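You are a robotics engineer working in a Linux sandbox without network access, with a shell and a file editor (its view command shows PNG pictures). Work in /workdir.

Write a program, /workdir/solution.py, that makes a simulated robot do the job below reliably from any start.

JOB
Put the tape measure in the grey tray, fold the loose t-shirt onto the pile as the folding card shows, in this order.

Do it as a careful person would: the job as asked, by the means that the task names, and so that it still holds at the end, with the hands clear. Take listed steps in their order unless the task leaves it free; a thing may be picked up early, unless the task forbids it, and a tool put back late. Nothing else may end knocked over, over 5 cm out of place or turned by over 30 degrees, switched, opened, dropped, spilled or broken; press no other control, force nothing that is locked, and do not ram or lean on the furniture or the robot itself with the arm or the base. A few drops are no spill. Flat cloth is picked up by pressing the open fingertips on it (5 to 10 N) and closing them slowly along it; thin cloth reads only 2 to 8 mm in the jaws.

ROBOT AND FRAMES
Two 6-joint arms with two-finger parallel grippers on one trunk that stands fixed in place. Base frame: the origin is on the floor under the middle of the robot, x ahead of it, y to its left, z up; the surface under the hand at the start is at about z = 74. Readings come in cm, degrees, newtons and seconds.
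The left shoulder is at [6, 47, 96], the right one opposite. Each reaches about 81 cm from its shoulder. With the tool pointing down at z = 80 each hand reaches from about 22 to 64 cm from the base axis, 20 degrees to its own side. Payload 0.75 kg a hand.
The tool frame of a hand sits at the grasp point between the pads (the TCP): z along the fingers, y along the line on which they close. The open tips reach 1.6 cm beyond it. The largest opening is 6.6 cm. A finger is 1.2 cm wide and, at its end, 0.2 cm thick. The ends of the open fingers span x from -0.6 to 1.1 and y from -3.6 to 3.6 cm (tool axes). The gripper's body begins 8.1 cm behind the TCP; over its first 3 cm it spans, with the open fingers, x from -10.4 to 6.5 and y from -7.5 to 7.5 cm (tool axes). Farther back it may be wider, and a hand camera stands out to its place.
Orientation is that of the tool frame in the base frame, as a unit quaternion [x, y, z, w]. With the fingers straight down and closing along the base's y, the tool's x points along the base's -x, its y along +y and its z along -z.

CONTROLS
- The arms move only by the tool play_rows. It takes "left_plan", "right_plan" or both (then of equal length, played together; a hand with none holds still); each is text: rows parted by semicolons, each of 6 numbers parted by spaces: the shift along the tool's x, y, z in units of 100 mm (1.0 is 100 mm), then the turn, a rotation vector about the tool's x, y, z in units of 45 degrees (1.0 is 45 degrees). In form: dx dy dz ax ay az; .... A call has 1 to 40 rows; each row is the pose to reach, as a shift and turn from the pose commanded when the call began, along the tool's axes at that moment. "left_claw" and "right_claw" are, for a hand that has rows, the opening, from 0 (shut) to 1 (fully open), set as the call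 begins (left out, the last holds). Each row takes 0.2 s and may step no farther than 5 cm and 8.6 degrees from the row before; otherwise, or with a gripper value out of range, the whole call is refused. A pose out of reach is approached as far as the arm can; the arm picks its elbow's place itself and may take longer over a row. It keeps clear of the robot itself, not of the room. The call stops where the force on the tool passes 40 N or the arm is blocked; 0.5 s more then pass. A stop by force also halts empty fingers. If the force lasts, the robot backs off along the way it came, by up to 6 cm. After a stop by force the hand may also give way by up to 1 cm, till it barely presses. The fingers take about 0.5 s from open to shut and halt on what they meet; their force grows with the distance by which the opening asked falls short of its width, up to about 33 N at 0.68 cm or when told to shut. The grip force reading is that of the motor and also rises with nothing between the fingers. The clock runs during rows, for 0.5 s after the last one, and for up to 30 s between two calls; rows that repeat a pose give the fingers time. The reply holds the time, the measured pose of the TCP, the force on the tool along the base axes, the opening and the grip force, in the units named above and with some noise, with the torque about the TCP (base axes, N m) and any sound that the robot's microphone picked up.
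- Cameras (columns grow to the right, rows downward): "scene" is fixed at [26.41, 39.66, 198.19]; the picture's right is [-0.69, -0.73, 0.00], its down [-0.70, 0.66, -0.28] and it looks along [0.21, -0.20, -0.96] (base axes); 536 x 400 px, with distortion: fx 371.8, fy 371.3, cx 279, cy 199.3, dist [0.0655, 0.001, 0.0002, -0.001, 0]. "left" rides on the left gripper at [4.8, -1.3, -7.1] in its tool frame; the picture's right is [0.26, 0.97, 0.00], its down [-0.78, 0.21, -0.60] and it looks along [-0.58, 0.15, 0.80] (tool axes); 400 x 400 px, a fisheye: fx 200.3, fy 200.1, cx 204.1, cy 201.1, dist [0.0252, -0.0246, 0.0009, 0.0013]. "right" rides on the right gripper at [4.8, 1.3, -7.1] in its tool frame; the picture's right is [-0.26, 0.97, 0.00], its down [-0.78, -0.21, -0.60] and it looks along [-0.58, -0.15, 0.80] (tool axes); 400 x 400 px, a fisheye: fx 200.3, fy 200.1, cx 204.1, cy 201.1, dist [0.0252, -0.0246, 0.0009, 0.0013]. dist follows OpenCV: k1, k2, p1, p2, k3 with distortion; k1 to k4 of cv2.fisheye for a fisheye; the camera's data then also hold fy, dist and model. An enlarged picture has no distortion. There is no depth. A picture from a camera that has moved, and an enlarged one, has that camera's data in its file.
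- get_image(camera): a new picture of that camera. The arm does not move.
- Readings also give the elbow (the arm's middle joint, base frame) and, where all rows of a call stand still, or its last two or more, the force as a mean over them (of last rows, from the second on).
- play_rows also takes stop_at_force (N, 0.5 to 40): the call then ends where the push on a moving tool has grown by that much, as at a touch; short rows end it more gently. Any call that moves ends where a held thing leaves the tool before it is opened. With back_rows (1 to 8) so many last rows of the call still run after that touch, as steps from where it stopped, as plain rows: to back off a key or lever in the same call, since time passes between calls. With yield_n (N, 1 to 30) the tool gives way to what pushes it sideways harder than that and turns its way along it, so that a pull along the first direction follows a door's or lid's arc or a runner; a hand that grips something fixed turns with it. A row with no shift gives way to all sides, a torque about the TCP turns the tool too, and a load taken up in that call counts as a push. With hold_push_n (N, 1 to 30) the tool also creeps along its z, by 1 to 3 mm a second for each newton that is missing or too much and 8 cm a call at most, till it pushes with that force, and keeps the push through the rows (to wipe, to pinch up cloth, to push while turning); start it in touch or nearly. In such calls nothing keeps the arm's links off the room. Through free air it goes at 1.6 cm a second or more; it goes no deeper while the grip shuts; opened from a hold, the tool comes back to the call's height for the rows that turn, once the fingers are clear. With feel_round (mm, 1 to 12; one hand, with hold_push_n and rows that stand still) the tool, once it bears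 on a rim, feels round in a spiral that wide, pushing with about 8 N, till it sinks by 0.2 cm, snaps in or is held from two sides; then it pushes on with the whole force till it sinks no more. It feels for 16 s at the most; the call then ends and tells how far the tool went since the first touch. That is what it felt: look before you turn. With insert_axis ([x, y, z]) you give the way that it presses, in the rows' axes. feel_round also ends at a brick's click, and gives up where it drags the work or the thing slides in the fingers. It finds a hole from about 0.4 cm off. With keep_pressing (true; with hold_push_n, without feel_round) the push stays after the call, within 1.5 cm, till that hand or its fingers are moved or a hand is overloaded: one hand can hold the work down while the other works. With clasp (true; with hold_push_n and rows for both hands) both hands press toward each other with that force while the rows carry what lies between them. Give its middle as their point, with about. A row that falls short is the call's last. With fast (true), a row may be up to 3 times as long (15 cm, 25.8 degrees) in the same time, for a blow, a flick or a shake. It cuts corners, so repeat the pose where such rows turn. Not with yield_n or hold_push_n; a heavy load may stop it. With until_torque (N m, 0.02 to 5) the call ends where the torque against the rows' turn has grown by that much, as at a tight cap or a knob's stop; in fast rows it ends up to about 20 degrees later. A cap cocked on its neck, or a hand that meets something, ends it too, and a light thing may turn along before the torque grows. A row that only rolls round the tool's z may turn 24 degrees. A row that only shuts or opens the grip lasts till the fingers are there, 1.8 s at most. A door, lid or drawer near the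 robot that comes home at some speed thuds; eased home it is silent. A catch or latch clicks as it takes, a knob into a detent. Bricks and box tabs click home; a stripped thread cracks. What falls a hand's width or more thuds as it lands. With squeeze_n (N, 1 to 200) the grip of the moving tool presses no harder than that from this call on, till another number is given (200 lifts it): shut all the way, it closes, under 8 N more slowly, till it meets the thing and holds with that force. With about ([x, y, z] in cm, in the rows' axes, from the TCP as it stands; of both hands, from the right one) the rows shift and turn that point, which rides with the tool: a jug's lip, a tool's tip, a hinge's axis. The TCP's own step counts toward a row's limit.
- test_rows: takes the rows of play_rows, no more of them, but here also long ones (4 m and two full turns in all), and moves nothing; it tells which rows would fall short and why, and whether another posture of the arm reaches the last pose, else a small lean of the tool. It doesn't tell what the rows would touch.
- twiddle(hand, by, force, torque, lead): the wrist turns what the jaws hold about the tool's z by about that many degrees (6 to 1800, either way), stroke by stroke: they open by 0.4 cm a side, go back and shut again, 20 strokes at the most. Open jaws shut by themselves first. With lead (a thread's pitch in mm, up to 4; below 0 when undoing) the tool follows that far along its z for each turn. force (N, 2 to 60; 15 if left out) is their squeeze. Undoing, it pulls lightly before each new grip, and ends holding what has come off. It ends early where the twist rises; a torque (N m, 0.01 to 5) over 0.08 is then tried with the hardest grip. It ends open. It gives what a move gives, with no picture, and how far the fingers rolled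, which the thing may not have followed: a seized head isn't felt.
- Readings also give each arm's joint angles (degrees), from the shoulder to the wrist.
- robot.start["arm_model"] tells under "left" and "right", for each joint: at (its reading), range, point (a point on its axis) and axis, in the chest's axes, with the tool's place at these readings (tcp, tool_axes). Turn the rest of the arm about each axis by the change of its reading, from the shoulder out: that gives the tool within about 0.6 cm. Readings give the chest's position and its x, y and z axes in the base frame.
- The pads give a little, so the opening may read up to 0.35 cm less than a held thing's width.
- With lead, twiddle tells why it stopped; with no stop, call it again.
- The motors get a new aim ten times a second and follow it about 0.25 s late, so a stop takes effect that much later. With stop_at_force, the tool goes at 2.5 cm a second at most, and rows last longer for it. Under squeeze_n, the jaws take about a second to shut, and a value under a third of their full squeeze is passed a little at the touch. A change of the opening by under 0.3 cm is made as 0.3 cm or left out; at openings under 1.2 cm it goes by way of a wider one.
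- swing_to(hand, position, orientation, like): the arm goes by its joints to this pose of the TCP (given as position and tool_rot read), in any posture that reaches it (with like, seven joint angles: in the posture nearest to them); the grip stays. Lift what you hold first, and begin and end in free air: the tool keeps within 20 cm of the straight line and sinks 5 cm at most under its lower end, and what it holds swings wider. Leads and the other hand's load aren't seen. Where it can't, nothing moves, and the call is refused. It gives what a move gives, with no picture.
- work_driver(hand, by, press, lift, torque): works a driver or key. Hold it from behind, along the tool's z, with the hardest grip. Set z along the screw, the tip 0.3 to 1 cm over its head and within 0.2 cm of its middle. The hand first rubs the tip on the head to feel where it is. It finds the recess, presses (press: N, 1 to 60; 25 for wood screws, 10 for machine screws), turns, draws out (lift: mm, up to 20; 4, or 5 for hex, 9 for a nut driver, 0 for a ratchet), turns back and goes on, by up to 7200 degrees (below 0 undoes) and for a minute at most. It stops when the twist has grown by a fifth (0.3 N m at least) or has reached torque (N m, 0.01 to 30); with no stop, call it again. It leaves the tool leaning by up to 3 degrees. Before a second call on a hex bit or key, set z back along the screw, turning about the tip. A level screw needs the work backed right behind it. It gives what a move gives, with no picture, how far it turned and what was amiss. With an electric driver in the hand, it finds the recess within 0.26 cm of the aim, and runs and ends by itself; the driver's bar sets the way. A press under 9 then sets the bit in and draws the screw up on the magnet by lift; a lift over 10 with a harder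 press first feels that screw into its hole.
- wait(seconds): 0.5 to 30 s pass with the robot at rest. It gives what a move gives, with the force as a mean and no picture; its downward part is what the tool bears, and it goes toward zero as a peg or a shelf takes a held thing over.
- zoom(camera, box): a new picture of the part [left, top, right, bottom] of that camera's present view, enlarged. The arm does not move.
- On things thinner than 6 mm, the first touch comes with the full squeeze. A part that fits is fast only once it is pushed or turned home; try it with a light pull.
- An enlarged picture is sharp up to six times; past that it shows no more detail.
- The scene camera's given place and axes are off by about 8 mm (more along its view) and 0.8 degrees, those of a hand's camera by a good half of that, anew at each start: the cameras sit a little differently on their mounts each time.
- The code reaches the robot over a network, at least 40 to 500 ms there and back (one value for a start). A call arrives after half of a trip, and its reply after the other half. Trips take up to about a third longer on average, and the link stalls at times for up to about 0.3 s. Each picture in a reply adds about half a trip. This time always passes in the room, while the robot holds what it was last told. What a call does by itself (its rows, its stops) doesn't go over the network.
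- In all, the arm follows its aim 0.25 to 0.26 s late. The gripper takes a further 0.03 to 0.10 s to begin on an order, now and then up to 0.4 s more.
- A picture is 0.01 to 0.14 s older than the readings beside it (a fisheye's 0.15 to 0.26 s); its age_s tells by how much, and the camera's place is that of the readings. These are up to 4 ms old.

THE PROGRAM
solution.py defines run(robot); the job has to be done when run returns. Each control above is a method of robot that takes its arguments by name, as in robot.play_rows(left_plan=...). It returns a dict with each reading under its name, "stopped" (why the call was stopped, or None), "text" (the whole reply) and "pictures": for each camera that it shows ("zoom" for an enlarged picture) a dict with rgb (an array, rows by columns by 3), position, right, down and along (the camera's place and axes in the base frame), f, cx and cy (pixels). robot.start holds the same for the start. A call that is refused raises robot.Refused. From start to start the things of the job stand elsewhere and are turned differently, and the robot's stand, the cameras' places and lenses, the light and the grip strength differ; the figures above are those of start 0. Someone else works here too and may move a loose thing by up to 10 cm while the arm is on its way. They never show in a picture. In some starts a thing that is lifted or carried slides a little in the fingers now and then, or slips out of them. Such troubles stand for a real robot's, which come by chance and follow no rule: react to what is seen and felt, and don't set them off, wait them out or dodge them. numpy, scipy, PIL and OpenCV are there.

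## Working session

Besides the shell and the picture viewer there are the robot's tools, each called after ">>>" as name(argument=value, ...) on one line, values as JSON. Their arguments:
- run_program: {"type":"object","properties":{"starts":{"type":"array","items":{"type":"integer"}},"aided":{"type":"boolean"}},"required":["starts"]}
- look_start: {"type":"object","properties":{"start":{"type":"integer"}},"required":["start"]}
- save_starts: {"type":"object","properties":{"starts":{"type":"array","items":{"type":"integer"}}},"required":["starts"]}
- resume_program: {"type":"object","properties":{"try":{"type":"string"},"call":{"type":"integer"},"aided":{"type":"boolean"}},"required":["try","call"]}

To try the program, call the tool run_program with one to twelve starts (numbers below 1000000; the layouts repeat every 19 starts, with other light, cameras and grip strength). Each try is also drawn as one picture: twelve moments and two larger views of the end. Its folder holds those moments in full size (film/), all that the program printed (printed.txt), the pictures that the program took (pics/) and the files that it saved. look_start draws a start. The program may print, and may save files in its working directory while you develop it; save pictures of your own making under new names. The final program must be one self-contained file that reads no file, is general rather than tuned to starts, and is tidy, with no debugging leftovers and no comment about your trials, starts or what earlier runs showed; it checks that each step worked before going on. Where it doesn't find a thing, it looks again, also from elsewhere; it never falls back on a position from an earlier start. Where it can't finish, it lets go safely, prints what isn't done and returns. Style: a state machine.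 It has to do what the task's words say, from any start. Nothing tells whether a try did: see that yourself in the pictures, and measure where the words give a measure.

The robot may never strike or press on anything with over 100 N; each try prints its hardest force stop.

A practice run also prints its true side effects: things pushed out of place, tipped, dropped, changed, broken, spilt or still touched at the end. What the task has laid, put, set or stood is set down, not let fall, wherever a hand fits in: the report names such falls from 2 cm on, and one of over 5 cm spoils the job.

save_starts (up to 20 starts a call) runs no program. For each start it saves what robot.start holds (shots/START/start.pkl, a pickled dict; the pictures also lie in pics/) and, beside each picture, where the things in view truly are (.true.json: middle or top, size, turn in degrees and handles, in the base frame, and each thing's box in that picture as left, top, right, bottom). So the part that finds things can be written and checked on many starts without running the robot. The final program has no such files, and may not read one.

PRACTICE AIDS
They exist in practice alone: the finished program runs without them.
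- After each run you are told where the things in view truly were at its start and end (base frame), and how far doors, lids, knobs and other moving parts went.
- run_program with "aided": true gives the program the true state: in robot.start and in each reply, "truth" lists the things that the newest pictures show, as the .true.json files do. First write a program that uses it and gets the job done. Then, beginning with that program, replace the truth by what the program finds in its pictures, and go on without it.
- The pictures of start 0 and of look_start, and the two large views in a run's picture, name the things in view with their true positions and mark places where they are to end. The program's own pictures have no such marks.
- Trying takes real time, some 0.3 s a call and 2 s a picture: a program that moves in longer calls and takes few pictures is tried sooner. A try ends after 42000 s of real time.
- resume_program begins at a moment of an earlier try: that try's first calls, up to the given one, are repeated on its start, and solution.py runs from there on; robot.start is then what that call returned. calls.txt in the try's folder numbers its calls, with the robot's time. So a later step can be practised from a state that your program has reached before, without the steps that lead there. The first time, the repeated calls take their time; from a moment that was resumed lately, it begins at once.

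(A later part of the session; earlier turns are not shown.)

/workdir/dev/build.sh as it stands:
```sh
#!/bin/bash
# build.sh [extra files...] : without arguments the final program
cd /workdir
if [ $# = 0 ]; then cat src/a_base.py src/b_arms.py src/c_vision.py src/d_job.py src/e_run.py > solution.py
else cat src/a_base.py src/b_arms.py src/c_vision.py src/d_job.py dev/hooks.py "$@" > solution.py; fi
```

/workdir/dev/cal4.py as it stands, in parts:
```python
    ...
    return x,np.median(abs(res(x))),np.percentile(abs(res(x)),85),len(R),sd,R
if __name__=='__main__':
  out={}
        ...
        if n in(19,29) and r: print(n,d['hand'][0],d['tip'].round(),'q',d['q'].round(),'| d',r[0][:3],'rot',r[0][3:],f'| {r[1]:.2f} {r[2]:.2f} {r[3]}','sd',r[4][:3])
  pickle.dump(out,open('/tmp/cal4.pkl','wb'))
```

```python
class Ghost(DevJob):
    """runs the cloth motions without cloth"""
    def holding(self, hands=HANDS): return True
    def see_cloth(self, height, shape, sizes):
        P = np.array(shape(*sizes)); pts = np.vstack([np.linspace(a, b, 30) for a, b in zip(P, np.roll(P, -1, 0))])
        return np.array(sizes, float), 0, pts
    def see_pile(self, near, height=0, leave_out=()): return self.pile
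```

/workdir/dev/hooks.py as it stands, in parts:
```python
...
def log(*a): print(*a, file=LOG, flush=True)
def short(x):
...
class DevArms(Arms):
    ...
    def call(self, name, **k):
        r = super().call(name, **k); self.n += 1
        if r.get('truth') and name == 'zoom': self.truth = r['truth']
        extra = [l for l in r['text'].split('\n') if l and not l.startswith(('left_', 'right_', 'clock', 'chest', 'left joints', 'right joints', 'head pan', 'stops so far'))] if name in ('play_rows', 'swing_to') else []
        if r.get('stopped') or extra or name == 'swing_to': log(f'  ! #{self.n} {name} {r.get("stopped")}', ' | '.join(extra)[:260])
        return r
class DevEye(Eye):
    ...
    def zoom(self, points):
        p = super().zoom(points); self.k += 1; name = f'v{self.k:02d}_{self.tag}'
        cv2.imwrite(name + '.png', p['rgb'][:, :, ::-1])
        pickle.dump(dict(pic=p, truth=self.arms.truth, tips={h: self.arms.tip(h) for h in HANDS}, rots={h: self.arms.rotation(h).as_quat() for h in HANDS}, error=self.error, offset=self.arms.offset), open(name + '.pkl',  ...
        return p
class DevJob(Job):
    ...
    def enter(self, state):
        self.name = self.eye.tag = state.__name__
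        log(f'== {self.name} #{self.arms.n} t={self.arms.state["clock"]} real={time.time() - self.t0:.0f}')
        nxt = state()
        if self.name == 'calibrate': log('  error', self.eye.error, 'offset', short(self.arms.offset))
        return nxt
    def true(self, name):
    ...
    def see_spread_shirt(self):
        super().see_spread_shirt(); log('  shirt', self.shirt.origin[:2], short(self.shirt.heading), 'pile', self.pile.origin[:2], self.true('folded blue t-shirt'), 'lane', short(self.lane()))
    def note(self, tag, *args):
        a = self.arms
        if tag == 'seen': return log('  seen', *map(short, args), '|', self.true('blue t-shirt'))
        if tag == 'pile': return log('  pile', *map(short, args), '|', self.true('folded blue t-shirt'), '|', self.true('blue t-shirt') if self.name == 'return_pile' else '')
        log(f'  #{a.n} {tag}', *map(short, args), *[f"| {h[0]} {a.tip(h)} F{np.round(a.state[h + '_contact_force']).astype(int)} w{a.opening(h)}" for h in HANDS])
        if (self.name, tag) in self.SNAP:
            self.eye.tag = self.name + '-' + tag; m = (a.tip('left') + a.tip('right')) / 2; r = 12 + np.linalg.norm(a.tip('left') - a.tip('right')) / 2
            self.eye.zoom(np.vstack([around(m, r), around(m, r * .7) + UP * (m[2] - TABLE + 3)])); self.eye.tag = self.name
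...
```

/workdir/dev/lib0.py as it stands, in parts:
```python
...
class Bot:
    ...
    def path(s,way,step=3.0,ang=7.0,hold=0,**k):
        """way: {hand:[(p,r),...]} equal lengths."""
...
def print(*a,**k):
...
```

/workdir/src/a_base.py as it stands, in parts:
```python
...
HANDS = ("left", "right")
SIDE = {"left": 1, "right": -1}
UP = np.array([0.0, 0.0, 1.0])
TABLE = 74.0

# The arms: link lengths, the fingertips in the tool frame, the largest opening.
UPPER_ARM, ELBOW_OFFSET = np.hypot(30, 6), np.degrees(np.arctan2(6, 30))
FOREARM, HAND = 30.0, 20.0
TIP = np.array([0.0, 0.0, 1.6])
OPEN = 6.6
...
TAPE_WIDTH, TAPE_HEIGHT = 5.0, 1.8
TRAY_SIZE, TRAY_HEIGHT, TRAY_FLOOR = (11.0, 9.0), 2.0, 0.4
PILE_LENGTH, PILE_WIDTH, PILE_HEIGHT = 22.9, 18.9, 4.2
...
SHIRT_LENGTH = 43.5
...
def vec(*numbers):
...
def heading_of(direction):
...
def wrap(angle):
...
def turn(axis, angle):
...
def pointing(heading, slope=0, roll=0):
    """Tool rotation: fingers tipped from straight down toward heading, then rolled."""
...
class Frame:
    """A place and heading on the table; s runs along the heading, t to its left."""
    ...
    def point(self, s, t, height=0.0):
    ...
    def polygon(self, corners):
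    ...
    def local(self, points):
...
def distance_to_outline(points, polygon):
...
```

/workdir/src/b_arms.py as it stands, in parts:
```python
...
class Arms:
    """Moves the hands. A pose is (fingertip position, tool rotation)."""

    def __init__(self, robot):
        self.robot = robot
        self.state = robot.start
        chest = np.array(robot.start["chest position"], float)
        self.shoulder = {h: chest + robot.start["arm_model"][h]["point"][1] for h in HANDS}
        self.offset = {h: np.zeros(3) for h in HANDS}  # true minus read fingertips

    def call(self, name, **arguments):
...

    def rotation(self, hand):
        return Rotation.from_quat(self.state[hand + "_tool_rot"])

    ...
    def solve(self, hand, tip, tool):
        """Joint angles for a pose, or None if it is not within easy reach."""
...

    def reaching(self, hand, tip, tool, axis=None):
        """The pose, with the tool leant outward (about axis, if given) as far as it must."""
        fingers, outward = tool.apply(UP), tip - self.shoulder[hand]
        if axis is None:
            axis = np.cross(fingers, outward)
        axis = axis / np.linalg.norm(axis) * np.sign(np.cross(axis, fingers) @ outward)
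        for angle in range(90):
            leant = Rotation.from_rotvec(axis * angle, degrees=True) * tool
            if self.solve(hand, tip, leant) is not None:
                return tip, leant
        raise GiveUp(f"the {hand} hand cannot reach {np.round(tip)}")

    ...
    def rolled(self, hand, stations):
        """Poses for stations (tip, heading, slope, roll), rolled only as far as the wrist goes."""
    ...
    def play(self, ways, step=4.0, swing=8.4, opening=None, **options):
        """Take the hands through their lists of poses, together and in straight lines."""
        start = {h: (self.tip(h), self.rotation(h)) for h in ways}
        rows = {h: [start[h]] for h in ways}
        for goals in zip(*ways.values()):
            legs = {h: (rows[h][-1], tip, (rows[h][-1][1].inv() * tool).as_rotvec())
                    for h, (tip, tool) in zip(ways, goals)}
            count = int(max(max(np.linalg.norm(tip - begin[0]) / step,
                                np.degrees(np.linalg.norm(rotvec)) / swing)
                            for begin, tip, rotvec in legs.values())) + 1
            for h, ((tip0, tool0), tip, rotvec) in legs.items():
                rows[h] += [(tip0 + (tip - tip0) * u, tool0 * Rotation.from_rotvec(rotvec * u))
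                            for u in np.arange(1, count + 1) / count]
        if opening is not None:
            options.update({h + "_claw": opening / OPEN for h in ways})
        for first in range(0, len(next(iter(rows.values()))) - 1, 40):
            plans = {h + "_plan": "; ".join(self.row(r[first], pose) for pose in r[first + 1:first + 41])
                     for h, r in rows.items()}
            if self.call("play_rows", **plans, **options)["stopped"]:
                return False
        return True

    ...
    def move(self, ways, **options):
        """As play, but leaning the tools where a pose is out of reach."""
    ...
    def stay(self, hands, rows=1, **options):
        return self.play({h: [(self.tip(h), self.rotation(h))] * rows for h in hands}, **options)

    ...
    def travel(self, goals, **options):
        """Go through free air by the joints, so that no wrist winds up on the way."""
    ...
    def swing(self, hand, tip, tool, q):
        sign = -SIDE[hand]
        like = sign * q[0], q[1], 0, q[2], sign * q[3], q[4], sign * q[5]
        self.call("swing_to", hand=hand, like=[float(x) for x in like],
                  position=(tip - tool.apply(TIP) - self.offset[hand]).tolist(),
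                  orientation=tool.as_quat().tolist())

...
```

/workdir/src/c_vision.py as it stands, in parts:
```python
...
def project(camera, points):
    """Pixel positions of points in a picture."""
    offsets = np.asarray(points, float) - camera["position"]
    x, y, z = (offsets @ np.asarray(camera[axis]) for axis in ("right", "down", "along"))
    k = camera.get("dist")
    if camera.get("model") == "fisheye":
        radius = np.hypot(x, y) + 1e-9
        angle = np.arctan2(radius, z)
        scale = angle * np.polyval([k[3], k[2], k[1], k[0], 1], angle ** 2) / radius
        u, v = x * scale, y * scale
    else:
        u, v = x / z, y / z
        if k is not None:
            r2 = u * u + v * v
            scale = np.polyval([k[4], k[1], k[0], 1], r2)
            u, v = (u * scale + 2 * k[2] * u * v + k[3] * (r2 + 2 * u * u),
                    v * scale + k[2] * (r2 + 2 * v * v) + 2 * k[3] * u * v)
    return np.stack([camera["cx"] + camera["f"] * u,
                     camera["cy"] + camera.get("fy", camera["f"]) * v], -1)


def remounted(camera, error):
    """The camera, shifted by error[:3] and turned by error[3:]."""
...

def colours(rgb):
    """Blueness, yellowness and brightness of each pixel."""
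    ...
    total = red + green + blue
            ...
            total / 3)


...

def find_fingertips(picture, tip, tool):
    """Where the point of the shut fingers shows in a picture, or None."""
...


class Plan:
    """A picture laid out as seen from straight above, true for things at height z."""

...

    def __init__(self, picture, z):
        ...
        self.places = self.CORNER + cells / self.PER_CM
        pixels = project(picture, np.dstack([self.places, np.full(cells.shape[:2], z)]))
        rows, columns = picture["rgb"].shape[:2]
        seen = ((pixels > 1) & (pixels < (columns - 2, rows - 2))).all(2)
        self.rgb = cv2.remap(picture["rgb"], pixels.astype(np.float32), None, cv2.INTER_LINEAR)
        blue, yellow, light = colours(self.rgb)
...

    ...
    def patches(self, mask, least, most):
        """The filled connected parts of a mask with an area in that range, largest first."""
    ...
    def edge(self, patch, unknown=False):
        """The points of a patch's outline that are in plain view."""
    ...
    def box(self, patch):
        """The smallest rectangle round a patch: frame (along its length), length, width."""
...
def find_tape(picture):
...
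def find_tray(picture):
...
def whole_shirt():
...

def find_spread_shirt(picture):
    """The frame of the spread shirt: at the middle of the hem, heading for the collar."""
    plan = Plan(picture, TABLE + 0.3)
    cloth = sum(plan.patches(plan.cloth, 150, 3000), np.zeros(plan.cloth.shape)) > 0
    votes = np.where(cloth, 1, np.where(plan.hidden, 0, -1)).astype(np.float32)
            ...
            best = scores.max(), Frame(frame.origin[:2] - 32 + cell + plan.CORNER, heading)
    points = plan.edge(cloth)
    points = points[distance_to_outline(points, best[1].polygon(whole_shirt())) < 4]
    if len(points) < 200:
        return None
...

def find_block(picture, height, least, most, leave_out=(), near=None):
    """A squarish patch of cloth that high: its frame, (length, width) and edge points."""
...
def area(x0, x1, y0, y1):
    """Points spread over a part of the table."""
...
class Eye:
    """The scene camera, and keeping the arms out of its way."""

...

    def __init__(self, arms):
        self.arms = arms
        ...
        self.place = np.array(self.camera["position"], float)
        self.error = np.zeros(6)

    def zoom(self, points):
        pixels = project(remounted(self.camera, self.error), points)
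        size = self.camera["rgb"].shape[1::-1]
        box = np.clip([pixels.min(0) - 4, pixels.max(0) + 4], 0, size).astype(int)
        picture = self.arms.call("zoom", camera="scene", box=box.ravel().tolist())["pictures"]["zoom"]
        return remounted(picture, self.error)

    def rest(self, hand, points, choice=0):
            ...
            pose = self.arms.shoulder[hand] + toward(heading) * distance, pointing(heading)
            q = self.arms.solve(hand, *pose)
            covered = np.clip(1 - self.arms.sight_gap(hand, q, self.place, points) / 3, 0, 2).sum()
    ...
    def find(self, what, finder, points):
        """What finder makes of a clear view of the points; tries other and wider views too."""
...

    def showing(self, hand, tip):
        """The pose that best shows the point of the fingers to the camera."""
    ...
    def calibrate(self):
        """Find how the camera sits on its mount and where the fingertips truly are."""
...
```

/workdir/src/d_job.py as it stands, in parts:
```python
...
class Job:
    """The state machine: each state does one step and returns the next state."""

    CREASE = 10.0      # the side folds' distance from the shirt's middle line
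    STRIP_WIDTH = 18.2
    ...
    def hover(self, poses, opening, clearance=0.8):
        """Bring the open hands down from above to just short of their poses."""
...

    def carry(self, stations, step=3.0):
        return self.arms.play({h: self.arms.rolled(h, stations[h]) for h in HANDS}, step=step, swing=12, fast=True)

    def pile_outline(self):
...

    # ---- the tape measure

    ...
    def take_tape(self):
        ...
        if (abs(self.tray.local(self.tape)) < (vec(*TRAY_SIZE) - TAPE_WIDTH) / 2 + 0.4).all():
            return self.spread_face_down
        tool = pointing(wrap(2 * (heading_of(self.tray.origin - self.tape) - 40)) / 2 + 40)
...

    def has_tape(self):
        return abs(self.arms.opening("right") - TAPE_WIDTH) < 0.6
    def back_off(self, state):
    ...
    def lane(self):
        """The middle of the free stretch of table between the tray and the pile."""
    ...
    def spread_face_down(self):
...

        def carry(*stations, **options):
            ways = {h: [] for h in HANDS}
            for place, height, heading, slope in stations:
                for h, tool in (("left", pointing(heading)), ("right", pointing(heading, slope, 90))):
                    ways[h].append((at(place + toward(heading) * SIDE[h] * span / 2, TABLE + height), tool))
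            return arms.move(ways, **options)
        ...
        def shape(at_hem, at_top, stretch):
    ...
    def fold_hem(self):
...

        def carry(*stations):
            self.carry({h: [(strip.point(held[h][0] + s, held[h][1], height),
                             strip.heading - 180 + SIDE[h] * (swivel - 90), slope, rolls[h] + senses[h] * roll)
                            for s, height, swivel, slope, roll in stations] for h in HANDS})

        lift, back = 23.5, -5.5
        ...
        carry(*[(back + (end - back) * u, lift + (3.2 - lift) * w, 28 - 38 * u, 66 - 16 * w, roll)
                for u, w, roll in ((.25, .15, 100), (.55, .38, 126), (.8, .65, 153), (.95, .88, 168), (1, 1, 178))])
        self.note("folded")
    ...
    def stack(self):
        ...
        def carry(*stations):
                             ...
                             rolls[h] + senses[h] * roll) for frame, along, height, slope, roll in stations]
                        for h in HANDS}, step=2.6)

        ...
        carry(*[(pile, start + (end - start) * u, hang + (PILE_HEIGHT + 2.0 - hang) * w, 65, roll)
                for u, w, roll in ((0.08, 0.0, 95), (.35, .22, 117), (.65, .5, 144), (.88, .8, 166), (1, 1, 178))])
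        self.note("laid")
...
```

```bash
cd /workdir; cat > dev/cal5.py <<'E'
import sys; sys.path.insert(0,'dev')
from cal4 import *
out=pickle.load(open('/tmp/cal4.pkl','rb'))
SH={'left':vec(6,47,96),'right':vec(6,-47,96)}
def jac(h,q):
    waist=turn('z',q[0]); fore=waist*turn('y',q[1]+q[2]); s=SH[h]
    el=s+(waist*turn('y',q[1]+ELBOW_OFFSET)).apply(UP*UPPER_ARM); wr=el+fore.apply(UP*FOREARM); tool=fore*turn('ZYZ',q[3:]); tip=wr+tool.apply(UP*HAND+TIP)
    Y=waist.apply([0,1,0]); ax=np.array([UP,Y,Y,fore.apply(UP),(fore*turn('z',q[3])).apply([0,1,0]),tool.apply(UP)]); pt=np.array([s,s,el,wr,wr,wr])
    J=np.vstack([np.radians(np.cross(ax,tip-pt)).T,ax.T])
    masses=[((s+el)/2,0.8,1),(el,.4,1),((el+wr)/2,0.7,2),(wr+tool.apply(UP*10),0.9,4)]
    g=np.array([sum(np.cross(p-pt[j],-UP*m)@ax[j] for p,m,k in masses if k>=min(j,4)) for j in range(6)])/10
    return J,g
def design(h,q,rot,tip,cam,kind):
    J,g=jac(h,q); R=Rotation.from_quat(rot).as_matrix(); A=[J,np.vstack([np.eye(3),np.zeros((3,3))])]; sd=[1,1.5,1.5,2.5,2.5,2.5,1.5,1.5,1.5]
    if 'g' in kind: A.append(J[:,1:5]*g[1:5]); sd+=[.3,.5,2,2]
    if 'b' in kind: A.append(J[:,1:5]*np.tanh(g[1:5]*8)); sd+=[.7]*4
    if 'r' in kind: A.append(np.vstack([np.radians(np.cross(np.eye(3),tip-SH[h])).T,np.eye(3)])); sd+=[1]*3
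    if 't' in kind: A.append(np.vstack([np.zeros((3,3)),np.eye(3)])); sd+=[2]*3
    n=len(sd)
    A.append(np.vstack([R,np.zeros((3,3))])); A.append(np.vstack([np.radians(np.cross(R.T,tip-cam)).T,R])); sd+=[.3]*3+[.4]*3
    return np.hstack(A),np.array(sd),n
if __name__=='__main__':
 for kind in('','g','b','r','t','gb','gr'):
  E=[];X=[]
  for n,L in out.items():
    for h in HANDS:
        V=[v for v in L if v[0]==h and v[5] and v[5][4][:3].max()<0.45 and v[5][2]<0.25 and abs(v[2][0]-55)>1.5]
        A=np.array([design(h,v[4],v[3],v[2],v[6],kind)[0] for v in V]); sd=design(h,V[0][4],V[0][3],V[0][2],V[0][6],kind)[1]; b=np.array([v[5][0] for v in V]); w=1/vec(.25,.25,.25,.5,.5,.5)
        M=(A*w[:,None]).reshape(-1,A.shape[2]); x=np.linalg.solve(M.T@M+np.diag(1/sd**2),M.T@(b*w).ravel()); E+=list(b-A@x); X.append(x)
        if kind=='g': print(n,h[0],x,len(V))
  print(repr(kind),'rms',np.sqrt(np.mean(np.square(E),0)).round(2).tolist()); print('   mean',np.mean(X,0),'\n   sd  ',np.std(X,0))
E
python3 dev/cal5.py
```

```text
'' rms [0.23, 0.15, 0.18, 0.39, 0.54, 0.3]
   mean [-0.3 -0.1 -0.2  0.3  0.2  0.7  0.1  0.1  0.1 -0.   0.   0.  -0.1 -0.2  0. ] 
   sd   [0.9 0.4 0.4 3.  1.2 2.7 0.5 0.5 0.2 0.4 0.3 0.3 0.3 0.2 0.1]
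19 l [ 0.8  0.1 -0.3 -2.5 -2.2 -2.4 -0.7  0.6 -0.  -0.   0.1 -1.3 -0.3 -0.6 -0.2 -0.3  0.  -0.3 -0. ] 14
19 r [ 1.1  0.1 -0.2 -3.6 -0.8  1.1 -0.6  0.2 -0.1  0.  -0.2 -0.2 -0.5  0.2 -0.3  0.4 -0.4 -0.3  0.1] 10
22 l [-0.5 -0.6 -0.1 -0.4  0.2 -4.2  0.3  0.6  0.   0.1 -0.1 -0.2 -0.1  0.1  0.6  0.3 -0.2 -0.4 -0.2] 15
22 r [-1.6 -0.4  0.4  3.3 -0.9  4.3 -0.5 -0.1  0.2 -0.   0.1 -0.7 -0.5  0.7  0.  -0.7 -0.2 -0.6  0.1] 12
23 l [ 0.2 -0.4  0.1 -2.5 -0.9 -2.1  0.1  0.6  0.1  0.  -0.1 -0.4 -0.2 -0.4  0.1  0.2  0.3  0.  -0. ] 15
23 r [-1.4 -0.3 -0.   4.9  0.3  2.5  0.4 -0.4  0.4  0.   0.  -0.1 -0.7  0.2  0.4 -0.1 -0.3 -0.4  0. ] 14
25 l [ 0.4 -0.5  0.3 -3.  -0.7  0.1  0.2  0.9  0.   0.  -0.  -0.8 -0.2  0.1 -0.1 -0.3 -0.1 -0.4  0. ] 14
25 r [-0.1 -0.2 -0.2  1.3  1.7 -2.4  0.6 -0.3 -0.2  0.  -0.1 -1.  -0.1 -0.6 -0.6  0.5 -0.6 -0.6  0. ] 13
27 l [-0.2 -0.5 -0.7  0.9  0.9  2.6  0.1 -0.1 -0.1  0.1  0.1 -0.8 -0.1 -0.1  0.1  0.5 -0.4 -0.1  0.1] 15
27 r [-1.9 -0.4  0.   4.9  0.4  4.5 -0.5 -0.3 -0.3 -0.  -0.1 -0.4 -0.7 -0.3  0.3 -0.2 -0.2 -0.1  0.1] 10
29 l [ 1.3 -0.5 -0.1 -5.2  1.2  0.5  0.8  0.7  0.1 -0.   0.1 -0.2 -0.7  0.1  0.2 -0.2  0.2  0.2 -0. ] 14
29 r [-0.3 -0.2 -0.7  1.1  0.   1.5 -0.1 -0.2 -0.   0.   0.   0.2 -0.6 -0.5 -0.3  0.1 -0.5 -0.3  0.1] 11
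31 l [-0.9 -0.1 -0.3  2.1  2.9  5.7  1.1  0.1  0.2  0.1 -0.1 -0.4 -0.2 -0.1  0.6 -0.1 -0.1 -0.4  0.1] 12
31 r [-0.4 -0.2  0.2  1.7 -0.6 -0.3  0.  -0.3  0.   0.  -0.1 -0.2 -0.4 -0.3 -0.2  0.2  0.1  0.1  0. ] 13
33 l [-0.5 -0.1 -0.4  0.2  1.3 -0.7  0.6  0.4  0.1  0.1 -0.  -0.5 -0.4  0.3 -0.1  0.1 -0.1  0.  -0. ] 14
33 r [-0.7 -0.3  0.1  2.8 -0.5  0.9  0.1 -0.4  0.5  0.   0.  -0.  -0.3  0.8 -0.1 -0.3  0.4 -0.2  0.1] 13
'g' rms [0.23, 0.15, 0.18, 0.4, 0.5, 0.28]
   mean [-0.3 -0.3 -0.1  0.4  0.1  0.7  0.1  0.1  0.1  0.  -0.  -0.4 -0.4 -0.   0.  -0.  -0.1 -0.2  0. ] 
   sd   [0.9 0.2 0.3 2.9 1.2 2.7 0.5 0.4 0.2 0.  0.1 0.4 0.2 0.4 0.3 0.3 0.3 0.2 0.1]
'b' rms [0.23, 0.15, 0.18, 0.4, 0.5, 0.29]
   mean [-0.3 -0.  -0.2  0.4  0.2  0.7  0.1  0.1  0.1 -0.  -0.  -0.2 -0.1 -0.   0.   0.  -0.1 -0.2  0. ] 
   sd   [0.9 0.3 0.4 2.9 1.2 2.7 0.5 0.4 0.2 0.1 0.1 0.2 0.1 0.4 0.3 0.3 0.3 0.2 0.1]
'r' rms [0.23, 0.15, 0.18, 0.38, 0.52, 0.29]
   mean [-0.1  0.3 -0.2  0.4  0.1  0.8  0.1  0.1  0.1 -0.1 -0.3 -0.1 -0.   0.   0.  -0.1 -0.2  0. ] 
   sd   [0.4 0.5 0.4 3.  1.2 2.7 0.5 0.4 0.2 0.3 0.4 0.4 0.4 0.3 0.3 0.3 0.2 0.1]
't' rms [0.23, 0.14, 0.17, 0.37, 0.53, 0.29]
   mean [-0.2  0.4 -0.2  0.4  0.1  0.8  0.5  0.   0.5  0.  -0.3 -0.1 -0.   0.  -0.  -0.2 -0.2  0. ] 
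   sd   [0.7 0.5 0.4 2.9 1.2 2.6 0.4 0.7 0.3 0.4 0.5 0.7 0.4 0.3 0.3 0.3 0.2 0.1]
'gb' rms [0.23, 0.15, 0.17, 0.4, 0.5, 0.29]
   mean [-0.3 -0.2 -0.1  0.4  0.2  0.7  0.1  0.1  0.   0.  -0.  -0.  -0.6 -0.1 -0.  -0.2  0.1 -0.   0.  -0.  -0.1 -0.2  0. ] 
   sd   [0.9 0.2 0.3 2.9 1.2 2.7 0.5 0.4 0.2 0.  0.1 0.3 0.2 0.  0.1 0.1 0.1 0.4 0.3 0.3 0.3 0.2 0.1]
'gr' rms [0.23, 0.15, 0.17, 0.4, 0.5, 0.28]
   mean [-0.1 -0.2 -0.1  0.4  0.1  0.8  0.1  0.1  0.1  0.  -0.  -0.3 -0.4 -0.  -0.2 -0.1 -0.   0.  -0.  -0.1 -0.2  0. ] 
   sd   [0.5 0.2 0.3 2.9 1.2 2.7 0.5 0.4 0.2 0.  0.1 0.3 0.3 0.2 0.3 0.5 0.4 0.3 0.3 0.3 0.2 0.1]
```

```bash
cd /workdir; cp -r src /tmp/src_009; python3 - <<'E'
s=open('src/b_arms.py').read()
def rep(a,b):
    global s
    assert s.count(a)==1,(s.count(a),a); s=s.replace(a,b)
rep('''    """Moves the hands. A pose is (fingertip position, tool rotation)."""
''','''    """Moves the hands. A pose is the true (fingertip position, tool rotation).

    The motors' readings are a little off; joint_error and offset are what has to
    be added to the read joint angles and to the fingertips that follow from them.
    """
''')
rep('''        self.offset = {h: np.zeros(3) for h in HANDS}  # true minus read fingertips
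''','''        self.joint_error = {h: np.zeros(6) for h in HANDS}
        self.offset = {h: np.zeros(3) for h in HANDS}
''')
a=s.index('    def rotation(self, hand):'); b=s.index('    def reaching(')
s=s[:a]+'''    def reading(self, hand):
        """The read pose, and the read joint angles with the same signs for both arms."""
        tool = Rotation.from_quat(self.state[hand + "_tool_rot"])
        q, sign = self.state[hand + "_joint angles"], -SIDE[hand]
        return (self.state[hand + "_position"] + tool.apply(TIP), tool,
                vec(sign * q[0], q[1], q[3], sign * q[4], q[5], sign * q[6]))

    def error(self, hand, q):
        """The shift and rotation from the read pose to the true one, at read angles q."""
        read_points, read_tool = self.links(hand, q)
        points, tool = self.links(hand, q + self.joint_error[hand])
        return points[3] - read_points[3] + self.offset[hand], tool * read_tool.inv()

    def pose(self, hand):
        tip, tool, q = self.reading(hand)
        shift, rotation = self.error(hand, q)
        return tip + shift, rotation * tool

    def as_read(self, hand, tip, tool):
        shift, rotation = self.error(hand, self.angles(hand, tip, tool) - self.joint_error[hand])
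        return tip - shift, rotation.inv() * tool

    def tip(self, hand):
        return self.pose(hand)[0]

    def rotation(self, hand):
        return self.pose(hand)[1]

    def joints(self, hand):
        return self.reading(hand)[2] + self.joint_error[hand]

    def opening(self, hand):
        return self.state[hand + "_gripper_width"]

    def links(self, hand, q):
        """Shoulder, elbow, wrist and fingertips at joint angles q, and the tool rotation."""
        waist = turn("z", q[0])
        forearm = waist * turn("y", q[1] + q[2])
        tool = forearm * turn("ZYZ", q[3:])
        shoulder = self.shoulder[hand]
        elbow = shoulder + (waist * turn("y", q[1] + ELBOW_OFFSET)).apply(UP * UPPER_ARM)
        wrist = elbow + forearm.apply(UP * FOREARM)
        return np.array([shoulder, elbow, wrist, wrist + tool.apply(UP * HAND + TIP)]), tool

    def angles(self, hand, tip, tool):
        """The waist, shoulder, elbow and three wrist angles for a pose."""
        wrist = tip - tool.apply(UP * HAND + TIP) - self.shoulder[hand]
        span = np.clip(np.linalg.norm(wrist), 1, UPPER_ARM + FOREARM - 0.01)
        bend = np.degrees(np.arccos((span ** 2 - UPPER_ARM ** 2 - FOREARM ** 2) / (2 * UPPER_ARM * FOREARM)))
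        rise = np.arccos((UPPER_ARM ** 2 + span ** 2 - FOREARM ** 2) / (2 * UPPER_ARM * span))
        upper = np.degrees(np.arctan2(np.hypot(*wrist[:2]), wrist[2]) - rise)
        forearm = turn("z", heading_of(wrist)) * turn("y", upper + bend)
        return np.r_[heading_of(wrist), upper - ELBOW_OFFSET, bend + ELBOW_OFFSET,
                     (forearm.inv() * tool).as_euler("ZYZ", degrees=True)]

    def within_reach(self, hand, tip, tool):
        q = self.angles(hand, tip, tool)
        return q[1] < 67.5 and 25.5 < q[2] < 175 and q[4] < 123.5

'''+s[b:]
rep("if self.solve(hand, tip, leant) is not None:","if self.within_reach(hand, tip, leant):")
s=s.replace("self.solve(","self.angles(")
rep('''        start = {h: (self.tip(h), self.rotation(h)) for h in ways}
        rows = {h: [start[h]] for h in ways}
        for goals in zip(*ways.values()):
''','''        rows = {h: [self.as_read(h, *self.pose(h))] for h in ways}
        for goals in zip(*([self.as_read(h, *pose) for pose in way] for h, way in ways.items())):
''')
rep("return self.play({h: [(self.tip(h), self.rotation(h))] * rows for h in hands}, **options)","return self.play({h: [self.pose(h)] * rows for h in hands}, **options)")
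rep('''        self.call("swing_to", hand=hand, like=[float(x) for x in like],
                  position=(tip - tool.apply(TIP) - self.offset[hand]).tolist(),
                  orientation=tool.as_quat().tolist())''','''        tip, tool = self.as_read(hand, tip, tool)
        self.call("swing_to", hand=hand, like=[float(x) for x in like],
                  position=(tip - tool.apply(TIP)).tolist(), orientation=tool.as_quat().tolist())''')
open('src/b_arms.py','w').write(s)

s=open('src/c_vision.py').read()
a=s.index('def find_fingertips'); b=s.index('class Plan:'); s=s[:a]+s[b:]
rep('''        pixels = project(picture, np.dstack([self.places, np.full(cells.shape[:2], z)]))
        rows, columns = picture["rgb"].shape[:2]
        seen = ((pixels > 1) & (pixels < (columns - 2, rows - 2))).all(2)
''','''        points = np.dstack([self.places, np.full(cells.shape[:2], z)])
        pixels, rays = project(picture, points), points - picture["position"]
        rows, columns = picture["rgb"].shape[:2]
        seen = ((pixels > 1) & (pixels < (columns - 2, rows - 2))).all(2)
        seen &= rays @ picture["along"] > 0.45 * np.linalg.norm(rays, axis=2)
''')
rep('''def find_spread_shirt(picture):
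    """The frame of the spread shirt: at the middle of the hem, heading for the collar."""
    plan = Plan(picture, TABLE + 0.3)
''','''def shirt_edge(plan, shirt, within):
    """The edge points of cloth near the outline of the spread shirt."""
    points = plan.edge(sum(plan.patches(plan.cloth, 20, 3000), np.zeros(plan.cloth.shape)) > 0)
    return points[distance_to_outline(points, shirt.polygon(whole_shirt())) < within]


def find_spread_shirt(picture):
    """The frame of the spread shirt: at the middle of the hem, heading for the collar."""
    plan = Plan(picture, FLAT_CLOTH)
''')
rep('''    points = plan.edge(cloth)
    points = points[distance_to_outline(points, best[1].polygon(whole_shirt())) < 4]
''','''    points = shirt_edge(plan, best[1], 4)
''')
rep('''    """The scene camera, and keeping the arms out of its way."""''','''    """The cameras, and keeping the arms out of the scene camera's way."""''')
a=s.index('    SPOTS = '); b=s.index('    def __init__(self, arms):'); s=s[:a]+'\n'+s[b:]
rep('''        self.error = np.zeros(6)

    def zoom(self, points):
        pixels = project(remounted(self.camera, self.error), points)
''','''        self.mount_error = {name: np.zeros(6) for name in ("scene",) + HANDS}

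    def shot(self, hand):
        """A picture of a hand's camera and the arm's reading beside it."""
        return self.arms.call("get_image", camera=hand)["pictures"][hand], self.arms.reading(hand)

    def placed(self, name, picture, reading=None):
        """The picture with its camera's true place and axes."""
        error = self.mount_error[name]
        if name == "scene":
            return remounted(picture, error)
        (tip, tool, q), position = reading, np.asarray(picture["position"])
        shift, rotation = self.arms.error(name, q)
        place = tip + shift + rotation.apply(position - tip + tool.apply(error[:3]))
        rotation = rotation * Rotation.from_rotvec(tool.apply(error[3:]), degrees=True)
        return remounted(picture, np.r_[place - position, rotation.as_rotvec(degrees=True)])

    def from_hand(self, hand):
        self.arms.stay([hand])
        return self.placed(hand, *self.shot(hand))

    def zoom(self, points):
        pixels = project(self.placed("scene", self.camera), points)
''')
rep('''        picture = self.arms.call("zoom", camera="scene", box=box.ravel().tolist())["pictures"]["zoom"]
        return remounted(picture, self.error)
''','''        self.last = self.arms.call("zoom", camera="scene", box=box.ravel().tolist())["pictures"]["zoom"]
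        return self.placed("scene", self.last)
''')
s=s.replace("self.arms.solve(","self.arms.angles(")
a=s.index('    def showing(')
s=s[:a]+'''    def calibrate(self, shirt, shots):
        """Fit the errors of the arms and the cameras so that all shots show one and the same shirt.

        A shot is (camera's name, picture, arm's reading). Returns the worst shot's misfit.
        """
        likely = np.r_[3, 3, 3, [0.8] * 6, [0.9, 0.4, 0.5, 3, 1.3, 3, 0.5, 0.5, 0.25, *[0.4] * 6] * 2]

        def adopt(x):
            self.mount_error["scene"] = x[3:9]
            for h, part in zip(HANDS, x[9:].reshape(2, -1)):
                self.arms.joint_error[h], self.arms.offset[h], self.mount_error[h] = np.split(part, [6, 9])
            return Frame(shirt.origin[:2] + x[:2], shirt.heading + x[2])

        def rays(shot, frame, within):
            picture = self.placed(*shot)
            points = shirt_edge(Plan(picture, FLAT_CLOTH), frame, within)
            offsets = np.c_[points, np.full(len(points), FLAT_CLOTH)] - picture["position"]
            offsets = offsets[-offsets[:, 2] > 0.4 * np.linalg.norm(offsets, axis=1)]
            return offsets[::1 + len(offsets) // 150] @ camera_axes(picture).T

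        def misses(x):
            outline, result = adopt(x).polygon(whole_shirt()), []
            for shot, own_rays in zip(shots, all_rays):
                picture = self.placed(*shot)
                place, ways = picture["position"], own_rays @ camera_axes(picture)
                points = place[:2] + ways[:, :2] / ways[:, 2:] * (FLAT_CLOTH - place[2])
                result.append(distance_to_outline(points, outline))
            return result

        x = np.zeros(len(likely))
        for within, scale in ((7, 2.0), (3, 0.7), (1.5, 0.25)):
            frame = adopt(x)
            all_rays = [rays(shot, frame, within) for shot in shots]
            x = least_squares(lambda x: np.r_[soften(np.concatenate(misses(x)), scale), x / likely],
                              x, x_scale=likely, max_nfev=8).x
        return max(np.median(miss) if len(miss) > 30 else np.inf for miss in misses(x))
'''
rep('''def colours(rgb):''','''def camera_axes(camera):
    return np.array([camera[axis] for axis in ("right", "down", "along")], float)


def soften(misses, scale):
    """Misses in units of scale, with the large ones counting for little."""
    return np.sqrt(np.log1p((misses / scale) ** 2))


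def colours(rgb):''')
rep('''    offsets = np.asarray(points, float) - camera["position"]
    x, y, z = (offsets @ np.asarray(camera[axis]) for axis in ("right", "down", "along"))
''','''    x, y, z = np.moveaxis((np.asarray(points, float) - camera["position"]) @ camera_axes(camera).T, -1, 0)
''')
open('src/c_vision.py','w').write(s)
s=open('src/a_base.py').read()
rep("TABLE = 74.0\n","TABLE = 74.0\nFLAT_CLOTH = TABLE + 0.3\n")
open('src/a_base.py','w').write(s)
E
cat > dev/cal6.py <<'E'
import sys,time; sys.path.insert(0,'dev')
from cal4 import *
import cal5
out=cal5.out
class R: pass
for sub in ([1,8,10],[0,3,8,10],[3,5,8,10]):
  E=[]
  for n in (19,22,23,25,27,29,31,33):
    D=pickle.load(open(f'runs/010_start{n}/data.pkl','rb')); r=R(); r.start=pickle.load(open(f'shots/{n%19}/start.pkl','rb'))
    arms=Arms(r); eye=Eye(arms); sc=pickle.load(open(sorted(glob.glob(f'runs/010_start{n}/v0*.pkl'))[-1],'rb'))
    shirt=find_spread_shirt(sc['pic']); shots=[('scene',sc['pic'],None)]
    rd=lambda d:(d['tip'],Rotation.from_quat(d['rot']),d['q'])
    for h in HANDS:
        V=[d for d in D if d['hand']==h and d['tag']=='cal']; shots+=[(h,V[i]['pic'],rd(V[i])) for i in sub]
    t=time.time(); m=eye.calibrate(shirt,shots); t=time.time()-t
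    p=eye.placed('scene',sc['pic']); f=find_spread_shirt(p); T={t['name']:t for d in D for t in d['truth']}; T['pile']=[t for t in sc['truth'] if t['name'].startswith('folded')][0]
    to_true=lambda P:Frame(vec(26.04,6.65),6).point(*f.local(P))[:2]
    e=[]
    for h in HANDS:
        V=[v for v in out[n] if v[0]==h and v[5] and v[5][4][:3].max()<0.45 and v[5][2]<0.25 and abs(v[2][0]-55)>1.5]
        Ds=[cal5.design(h,v[4],v[3],v[2],v[6],'') for v in V]; A=np.array([d[0] for d in Ds]); sd=Ds[0][1]; b=np.array([v[5][0] for v in V]); w=1/vec(.25,.25,.25,.5,.5,.5)
        M=(A*w[:,None]).reshape(-1,A.shape[2]); x=np.linalg.solve(M.T@M+np.diag(1/sd**2),M.T@(b*w).ravel())
        for v,a in zip(V,A):
            est=v[2]+arms.error(h,v[4])[0]; e.append(np.r_[to_true(est),est[2]]-(v[2]+(a[:,:9]@x[:9])[:3]))
    E+=e; o=''
    if len(sub)==3:
        pl=find_block(p,PILE_HEIGHT,300,700,[f.polygon(whole_shirt())]); o+=f" pile {pl and to_true(pl[0].origin)-T['pile']['centre'][:2]} {pl and pl[1]}"
        for d in D[2:7]:
            P=eye.placed('right',d['pic'],rd(d)); a,b=find_tape(P),find_tray(P)
            o+=f"\n      {d['tag']} tape {None if a is None else to_true(a)-T['tape measure']['centre'][:2]} tray {b and (to_true(b.origin)-T['grey tray']['centre'][:2],round(wrap(2*(b.heading-T['grey tray']['yaw']))/2))}"
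        print(n,f'misfit {m:.2f} {t:.0f}s shirt',f.origin[:2]-[26.04,6.65],round(f.heading,1),'max',np.abs(e).max(0),o)
  print(sub,'rms',np.sqrt(np.mean(np.square(E),0)).round(2).tolist(),'max',np.abs(E).max(0))
E
time python3 dev/cal6.py
```

```text
19 misfit 0.18 3s shirt [ 0.8 -0.8] 5.9 max [0.3 0.4 0.1]  pile [-0.7  0.7] [22.1 19.3]
      survey tape [-0.3  0.4] tray (array([-0.5, -0.1]), -2)
      survey tape [-0.4  0.4] tray (array([-0.6, -0.1]), 0)
      survey tape [-0.2  0.5] tray (array([-0.4, -0.1]), -1)
      grey tray tape None tray None
      tape measure tape [0.  0.3] tray None
22 misfit 0.19 3s shirt [-0.4  0.3] 6.9 max [0.6 0.5 0.6]  pile [-0.7  0.8] [22.6 20.6]
      survey tape [-0.2 -0.2] tray (array([-0.1, -0.4]), 0)
      survey tape [-0.1  0.1] tray None
      survey tape [-0.2 -0. ] tray None
      grey tray tape None tray None
      tape measure tape [0.  0.1] tray None
23 misfit 0.20 3s shirt [-0.6  0.2] 6.5 max [0.4 0.2 0.5]  pile [-0.9  0.3] [23.1 20.2]
      survey tape [0.3 0.1] tray (array([ 0.6, -0.2]), 1)
      survey tape [0.3 0.2] tray None
      survey tape None tray None
      grey tray tape [0.6 0.6] tray None
      tape measure tape [0.6 0.1] tray None
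25 misfit 0.24 2s shirt [-0.4 -0.2] 6.2 max [0.3 0.1 0.1]  pile [-1.   0.5] [22.7 18.5]
      survey tape [-0.   0.3] tray (array([-0.2, -0.3]), 0)
      survey tape [-0.   0.4] tray (array([-0.2, -0.1]), 0)
      survey tape [-0.   0.3] tray None
      grey tray tape [-0.3  0.6] tray None
      tape measure tape [0.3 0.1] tray None
27 misfit 0.22 2s shirt [-0.2  0.6] 6.6 max [0.5 0.2 0.3]  pile [-0.7  0.6] [22.5 20. ]
      survey tape [0.2 0.3] tray (array([ 0.1, -0.3]), 0)
      survey tape [0.3 0.1] tray (array([ 0.1, -0.3]), 0)
      survey tape [0.2 0.3] tray None
      grey tray tape None tray None
      tape measure tape [ 0.4 -0. ] tray None
29 misfit 0.18 2s shirt [-0.8 -0.6] 6.6 max [0.7 0.4 0.3]  pile [-0.7  0.6] [21.9 19.8]
      survey tape [-0.5  0.5] tray (array([-0.4,  0.2]), 1)
      survey tape [-0.3  0.3] tray (array([-0.2, -0. ]), 1)
      survey tape [-0.1  0.3] tray None
      grey tray tape None tray None
      tape measure tape [ 0. -0.] tray None
31 misfit 0.20 3s shirt [-0.4  0.3] 7.2 max [0.3 0.4 0.3]  pile [-0.6  0.6] [22.5 21.4]
      survey tape [-0.2  0.3] tray (array([-0.1, -0.1]), 2)
      survey tape [-0.3  0.3] tray (array([-0.1, -0. ]), 2)
      survey tape [-0.2  0.3] tray None
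      grey tray tape [0.  0.7] tray None
      tape measure tape [0.  0.4] tray None
33 misfit 0.19 5s shirt [-0.5  0.3] 6.9 max [0.3 0.4 0.5]  pile [-0.7  0.7] [21.8 18. ]
      survey tape [0.1 0.4] tray (array([ 0.1, -0.1]), 0)
      survey tape [-0.1  0.2] tray (array([-0.1, -0. ]), 0)
      survey tape [-0.1  0.2] tray None
      grey tray tape None tray None
      tape measure tape [0.1 0.2] tray None
[1, 8, 10] rms [0.28, 0.18, 0.22] max [0.7 0.5 0.6]
[0, 3, 8, 10] rms [0.29, 0.13, 0.12] max [0.7 0.3 0.2]
[3, 5, 8, 10] rms [0.31, 0.14, 0.13] max [0.6 0.3 0.3]
real	2m12.059s
user	2m56.758s
sys	0m2.768s
```

```bash
cd /workdir; python3 - <<'E'
def rep(a,b):
    global s
    assert s.count(a)==1,(s.count(a),a); s=s.replace(a,b)
s=open('src/c_vision.py').read()
s=s.replace('self.last','self.latest')
rep('''        self.mount_error = {name''','''        self.latest = self.camera
        self.mount_error = {name''')
open('src/c_vision.py','w').write(s)
s=open('src/d_job.py').read()
a=s.index('    # ---- the tape measure'); b=s.index('    def has_tape(')
s=s[:a]+'''    # ---- getting ready

    def calibrate(self):
        """Look at the spread shirt with every camera, to learn how cameras and arms are off."""
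        self.see_spread_shirt()
        shots = [("scene", self.eye.latest, None)]
        middle = self.shirt.point(SHIRT_LENGTH / 2, 0, 14)
        for ahead, aside, heading, slope, roll in self.VIEWS:
            self.arms.travel({h: (middle + vec(ahead, side * aside, 0), pointing(side * heading, slope, side * roll))
                              for h, side in SIDE.items()})
            self.arms.stay(HANDS)
            shots += [(h, *self.eye.shot(h)) for h in HANDS]
        misfit = self.eye.calibrate(self.shirt, shots)
        self.note("calibrated", misfit)
        return self.take_tape if misfit < 0.45 else self.calibrate

    # ---- the tape measure

    def see_tape_and_tray(self):
        def finder(picture):
            tape, tray = find_tape(picture), find_tray(picture)
            return None if tape is None or tray is None else (tape, tray)

        for tip, heading in self.SURVEYS:
            self.arms.travel({"right": (vec(*tip), pointing(heading))}, opening=OPEN)
            found = finder(self.eye.from_hand("right"))
            if found:
                break
        else:
            found = self.eye.find("the tape measure or the tray", finder, area(22, 66, -46, 2))
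        self.tape, self.tray = found

    def take_tape(self):
        arms = self.arms
        self.see_tape_and_tray()
        if (abs(self.tray.local(self.tape)) < (vec(*TRAY_SIZE) - TAPE_WIDTH) / 2 + 0.4).all():
            return self.spread_face_down
        tool = pointing(wrap(2 * (heading_of(self.tray.origin - self.tape) - 40)) / 2 + 40)
        self.hover({"right": arms.reaching("right", self.tape + UP * 2, tool)}, OPEN)
        near = find_tape(self.eye.from_hand("right"))
        self.note("near", near, self.tape)
        if near is None or np.linalg.norm(near - self.tape) > 1.5:
            return self.back_off(self.take_tape)
        arms.move({"right": [(near + UP * 0.6, tool)]}, step=0.8, stop_at_force=12)
        if arms.tip("right")[2] > TABLE + 1.5:
            return self.back_off(self.take_tape)
        arms.stay(["right"], opening=0)
        if not self.has_tape():
            return self.back_off(self.take_tape)
        return self.put_tape

'''+s[b:]
rep('''    CREASE = 10.0 ''','''    # The hands' poses over the shirt's middle for calibrating: ahead, aside, heading, slope, roll.
    VIEWS = [(-10, 12, 0, 0, 0), (-4, 14, -120, 0, 0), (-3, 12, -90, 45, -90), (-3, 12, -80, 45, 90)]
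    # The right hand's places and headings for looking at the tape measure and the tray.
    SURVEYS = [((45, -22, 106), 0), ((42, -16, 102), 40), ((50, -30, 102), -15)]

    CREASE = 10.0 ''')
rep('''    def carry(self, stations, step=3.0):
        return self.arms.play({h: self.arms.rolled(h, stations[h]) for h in HANDS}, step=step, swing=12, fast=True)
''','''    def carry(self, stations, step=3.0, exactly=False):
        """Take both hands through their stations; a second move makes up for the joints' lag."""
        ways = {h: self.arms.rolled(h, stations[h]) for h in HANDS}
        self.arms.play(ways, step=step, swing=12, fast=True)
        if exactly:
            self.arms.play({h: way[-1:] for h, way in ways.items()}, step=1.5)
''')
rep('''        def carry(*stations):
            self.carry({h: [(strip.point(held[h][0] + s, held[h][1], height),
                             strip.heading - 180 + SIDE[h] * (swivel - 90), slope, rolls[h] + senses[h] * roll)
                            for s, height, swivel, slope, roll in stations] for h in HANDS})
''','''        def carry(*stations, **options):
            self.carry({h: [(strip.point(held[h][0] + s, held[h][1], height),
                             strip.heading - 180 + SIDE[h] * (swivel - 90), slope, rolls[h] + senses[h] * roll)
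                            for s, height, swivel, slope, roll in stations] for h in HANDS}, **options)
''')
rep("(.95, .88, 168), (1, 1, 178))])","(.95, .88, 168), (1, 1, 178))],\n              exactly=True)")
rep('''        def carry(*stations):
            self.carry({h: [(frame.point(along''','''        def carry(*stations, **options):
            self.carry({h: [(frame.point(along''')
rep("for h in HANDS}, step=2.6)","for h in HANDS}, step=2.6, **options)")
rep("(.88, .8, 166), (1, 1, 178))])","(.88, .8, 166), (1, 1, 178))],\n              exactly=True)")
open('src/d_job.py','w').write(s)
s=open('dev/hooks.py').read()
rep("error=self.error, offset=self.arms.offset)","error=self.mount_error['scene'])")
rep("        if self.name == 'calibrate': log('  error', self.eye.error, 'offset', short(self.arms.offset))\n","        if self.name == 'calibrate': log('  joints', short(self.arms.joint_error))\n")
rep("if r.get('truth') and name == 'zoom': self.truth = r['truth']","if r.get('truth') and name in ('zoom', 'get_image'): self.truth = r['truth']")
rep(", 'lane', short(self.lane()))",", 'lane', self.tray and short(self.lane()))")
rep("        if (self.name, tag) in self.SNAP:","        if (self.name, tag) in self.SNAP or self.SNAP == 'all' and tag not in ('near', 'calibrated', 'carried', 'lowered', 'pressed', 'slack'):")
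open('dev/hooks.py','w').write(s)
s=open('dev/v_fake.py').read()
a=s.index('        for h in HANDS:'); b=s.index('        return self.spread')
s=s[:a]+'''        self.eye.calibrate = lambda *a: 0
        for h in HANDS: self.arms.joint_error[h] = vec(1, .3, -.3, 3, -1.5, -4); self.arms.offset[h] = vec(.5, -.5, .2)
        Job.calibrate(self)
        for tip, heading in self.SURVEYS: self.arms.travel({"right": (vec(*tip), pointing(heading))}); log(self.arms.pose('right')[0], self.arms.rotation('right').apply(UP))
'''+s[b:]
open('dev/v_fake.py','w').write(s)
E
dev/build.sh dev/ghost.py dev/v_fake.py; python3 dev/fake.py 0;  cut -c1-200 /tmp/fake/runs_start0/log.txt
```

```text
== calibrate #0 t=0.0 real=0
  #17 calibrated 0 | l [44.7 20.9 88. ] F[0 2 0] w6.59 | r [44.7 -3.1 88. ] F[0 0 0] w6.59
[ 45. -22. 106.] [-0.  0. -1.]
[ 42. -16. 102.] [ 0. -0. -1.]
[ 50. -30. 102.] [ 0.  0. -1.]
  joints {l:[ 1.   0.3 -0.3  3.  -1.5 -4. ] r:[ 1.   0.3 -0.3  3.  -1.5 -4. ]}
== spread_face_down #20 t=24.6 real=0
  #26 pinched | l [65.7 20.9 74.8] F[0 2 0] w0.3 | r [25.5 16.6 74.8] F[0 0 0] w0.3
  #27 raised | l [65.7 20.9 78.8] F[0 2 0] w0.3 | r [25.5 16.6 78.8] F[0 0 0] w0.3
  #28 hanging | l [ 22.   26.7 114. ] F[0 2 0] w0.3 | r [ 21.9 -13.6 114. ] F[0 0 0] w0.3
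  #29 laid | l [63.  26.8 76.5] F[0 2 0] w0.3 | r [ 63.1 -13.6  76.6] F[0 0 0] w0.3
== fold_near_side #31 t=48.1 real=0
  #37 pinched {l:[35.1 22.9] r:[ 0.5 14.6]} | l [31.1 20.9 74.8] F[0 2 0] w0.3 | r [ 39.4 -13.7  74.8] F[0 0 0] w0.3
  #38 raised | l [31.6 20.9 79. ] F[0 2 0] w0.3 | r [ 39.9 -13.7  79. ] F[0 0 0] w0.3
  #39 folded | l [58.7 21.  76.4] F[0 2 0] w0.3 | r [ 50.5 -13.7  76.4] F[0 0 0] w0.3
== swing_strip #41 t=65.5 real=1
  #46 pressed | l [58.5 14.8 75.6] F[0 2 0] w5.0 | r [49.5 -4.2 75.6] F[0 0 0] w5.0
  #47 slid | l [35.3  4.4 75.6] F[0 2 0] w5.0 | r [54.3 -4.5 75.6] F[0 0 0] w5.0
== swing_strip #48 t=81.6 real=1
== fold_hem #49 t=84.1 real=1
  #53 pressed | l [60.6 10.1 75.5] F[0 2 0] w3.0 | r [ 60.6 -10.1  75.5] F[0 0 0] w3.0
  #54 slid | l [62.2  5.6 75.5] F[0 2 0] w3.0 | r [62.2 -5.6 75.5] F[0 0 0] w3.0
  #55 scooped {l:-9.4 r:9.4} | l [62.2  5.6 75.5] F[0 2 0] w0.3 | r [62.2 -5.6 75.5] F[0 0 0] w0.3
  #56 raised | l [62.2  6.8 78. ] F[0 2 0] w0.3 | r [62.2 -6.8 78. ] F[0 0 0] w0.3
  #57 up | l [67.7  6.8 97.5] F[0 2 0] w0.3 | r [67.7 -6.8 97.5] F[0 0 0] w0.3
  #59 folded | l [50.7  6.8 77.2] F[0 2 0] w0.3 | r [50.7 -6.8 77.2] F[0 0 0] w0.3
== fetch_pile #61 t=102.5 real=1
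  #66 pressed | l [41.6 47.4 79. ] F[0 2 0] w6.6 | r [ 49.3 -62.7  96. ] F[0 0 0] w1.8
  #67 slid | l [32.9  4.  79. ] F[0 2 0] w6.6 | r [ 49.3 -62.7  96. ] F[0 0 0] w1.8
== fetch_pile #68 t=118.8 real=1
== stack #69 t=121.3 real=1
  #73 pressed | l [49.5  9.7 76.6] F[0 2 0] w5.5 | r [49.5 -9.7 76.6] F[0 0 0] w5.5
  #74 slid | l [49.5  5.9 76.6] F[0 2 0] w5.5 | r [49.5 -5.9 76.6] F[0 0 0] w5.5
  #75 scooped {l:-9.8 r:9.8} | l [49.5  5.9 76.6] F[0 2 0] w0.3 | r [49.5 -5.9 76.6] F[0 0 0] w0.3
  #76 raised | l [49.5  6.9 79. ] F[0 2 0] w0.3 | r [49.5 -6.9 79. ] F[0 0 0] w0.3
  #77 hanging | l [ 52.5   6.9 100.5] F[0 2 0] w0.3 | r [ 52.5  -6.9 100.5] F[0 0 0] w0.3
  #78 over | l [ 22.4  10.9 100. ] F[0 2 0] w0.3 | r [ 22.3  -2.9 100. ] F[0 0 0] w0.3
  #80 laid | l [40.6 10.9 80.2] F[0 2 0] w0.3 | r [40.6 -2.9 80.2] F[0 0 0] w0.3
== return_pile #82 t=143.2 real=1
  #86 pressed | l [32.8  4.  83. ] F[0 2 0] w6.6 | r [40.6 -8.4 89.2] F[0 0 0] w3.2
  #87 slid | l [41.5 47.4 83. ] F[0 2 0] w6.6 | r [40.6 -8.4 89.2] F[0 0 0] w3.2
== return_pile #88 t=158.0 real=1
end 158.0 1--- 0
call 38 left {'singular'} end [30.6 21.6 80.5] q [ -33.   14.  146. -124.   27.   67.]
call 41 right {'roll2'} end [ 49.7 -20.1  86.1] q [ 18.  33.  90.  46.  55. 169.]
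call 58 left {'roll2'} end [49.4  7.1 79. ] q [-27.  55.  70. -64.  58. 173.]
call 59 left {'roll2'} end [49.4  7.1 79. ] q [-27.  55.  70. -64.  58. 173.]
call 60 left {'roll2'} end [49.4  7.1 79. ] q [-27.  55.  70. -64.  58. 173.]
call 61 left {'roll2'} end [50.2 11.6 88. ] q [-23.  43.  75. -59.  66. 168.]
    clock 158.0
```

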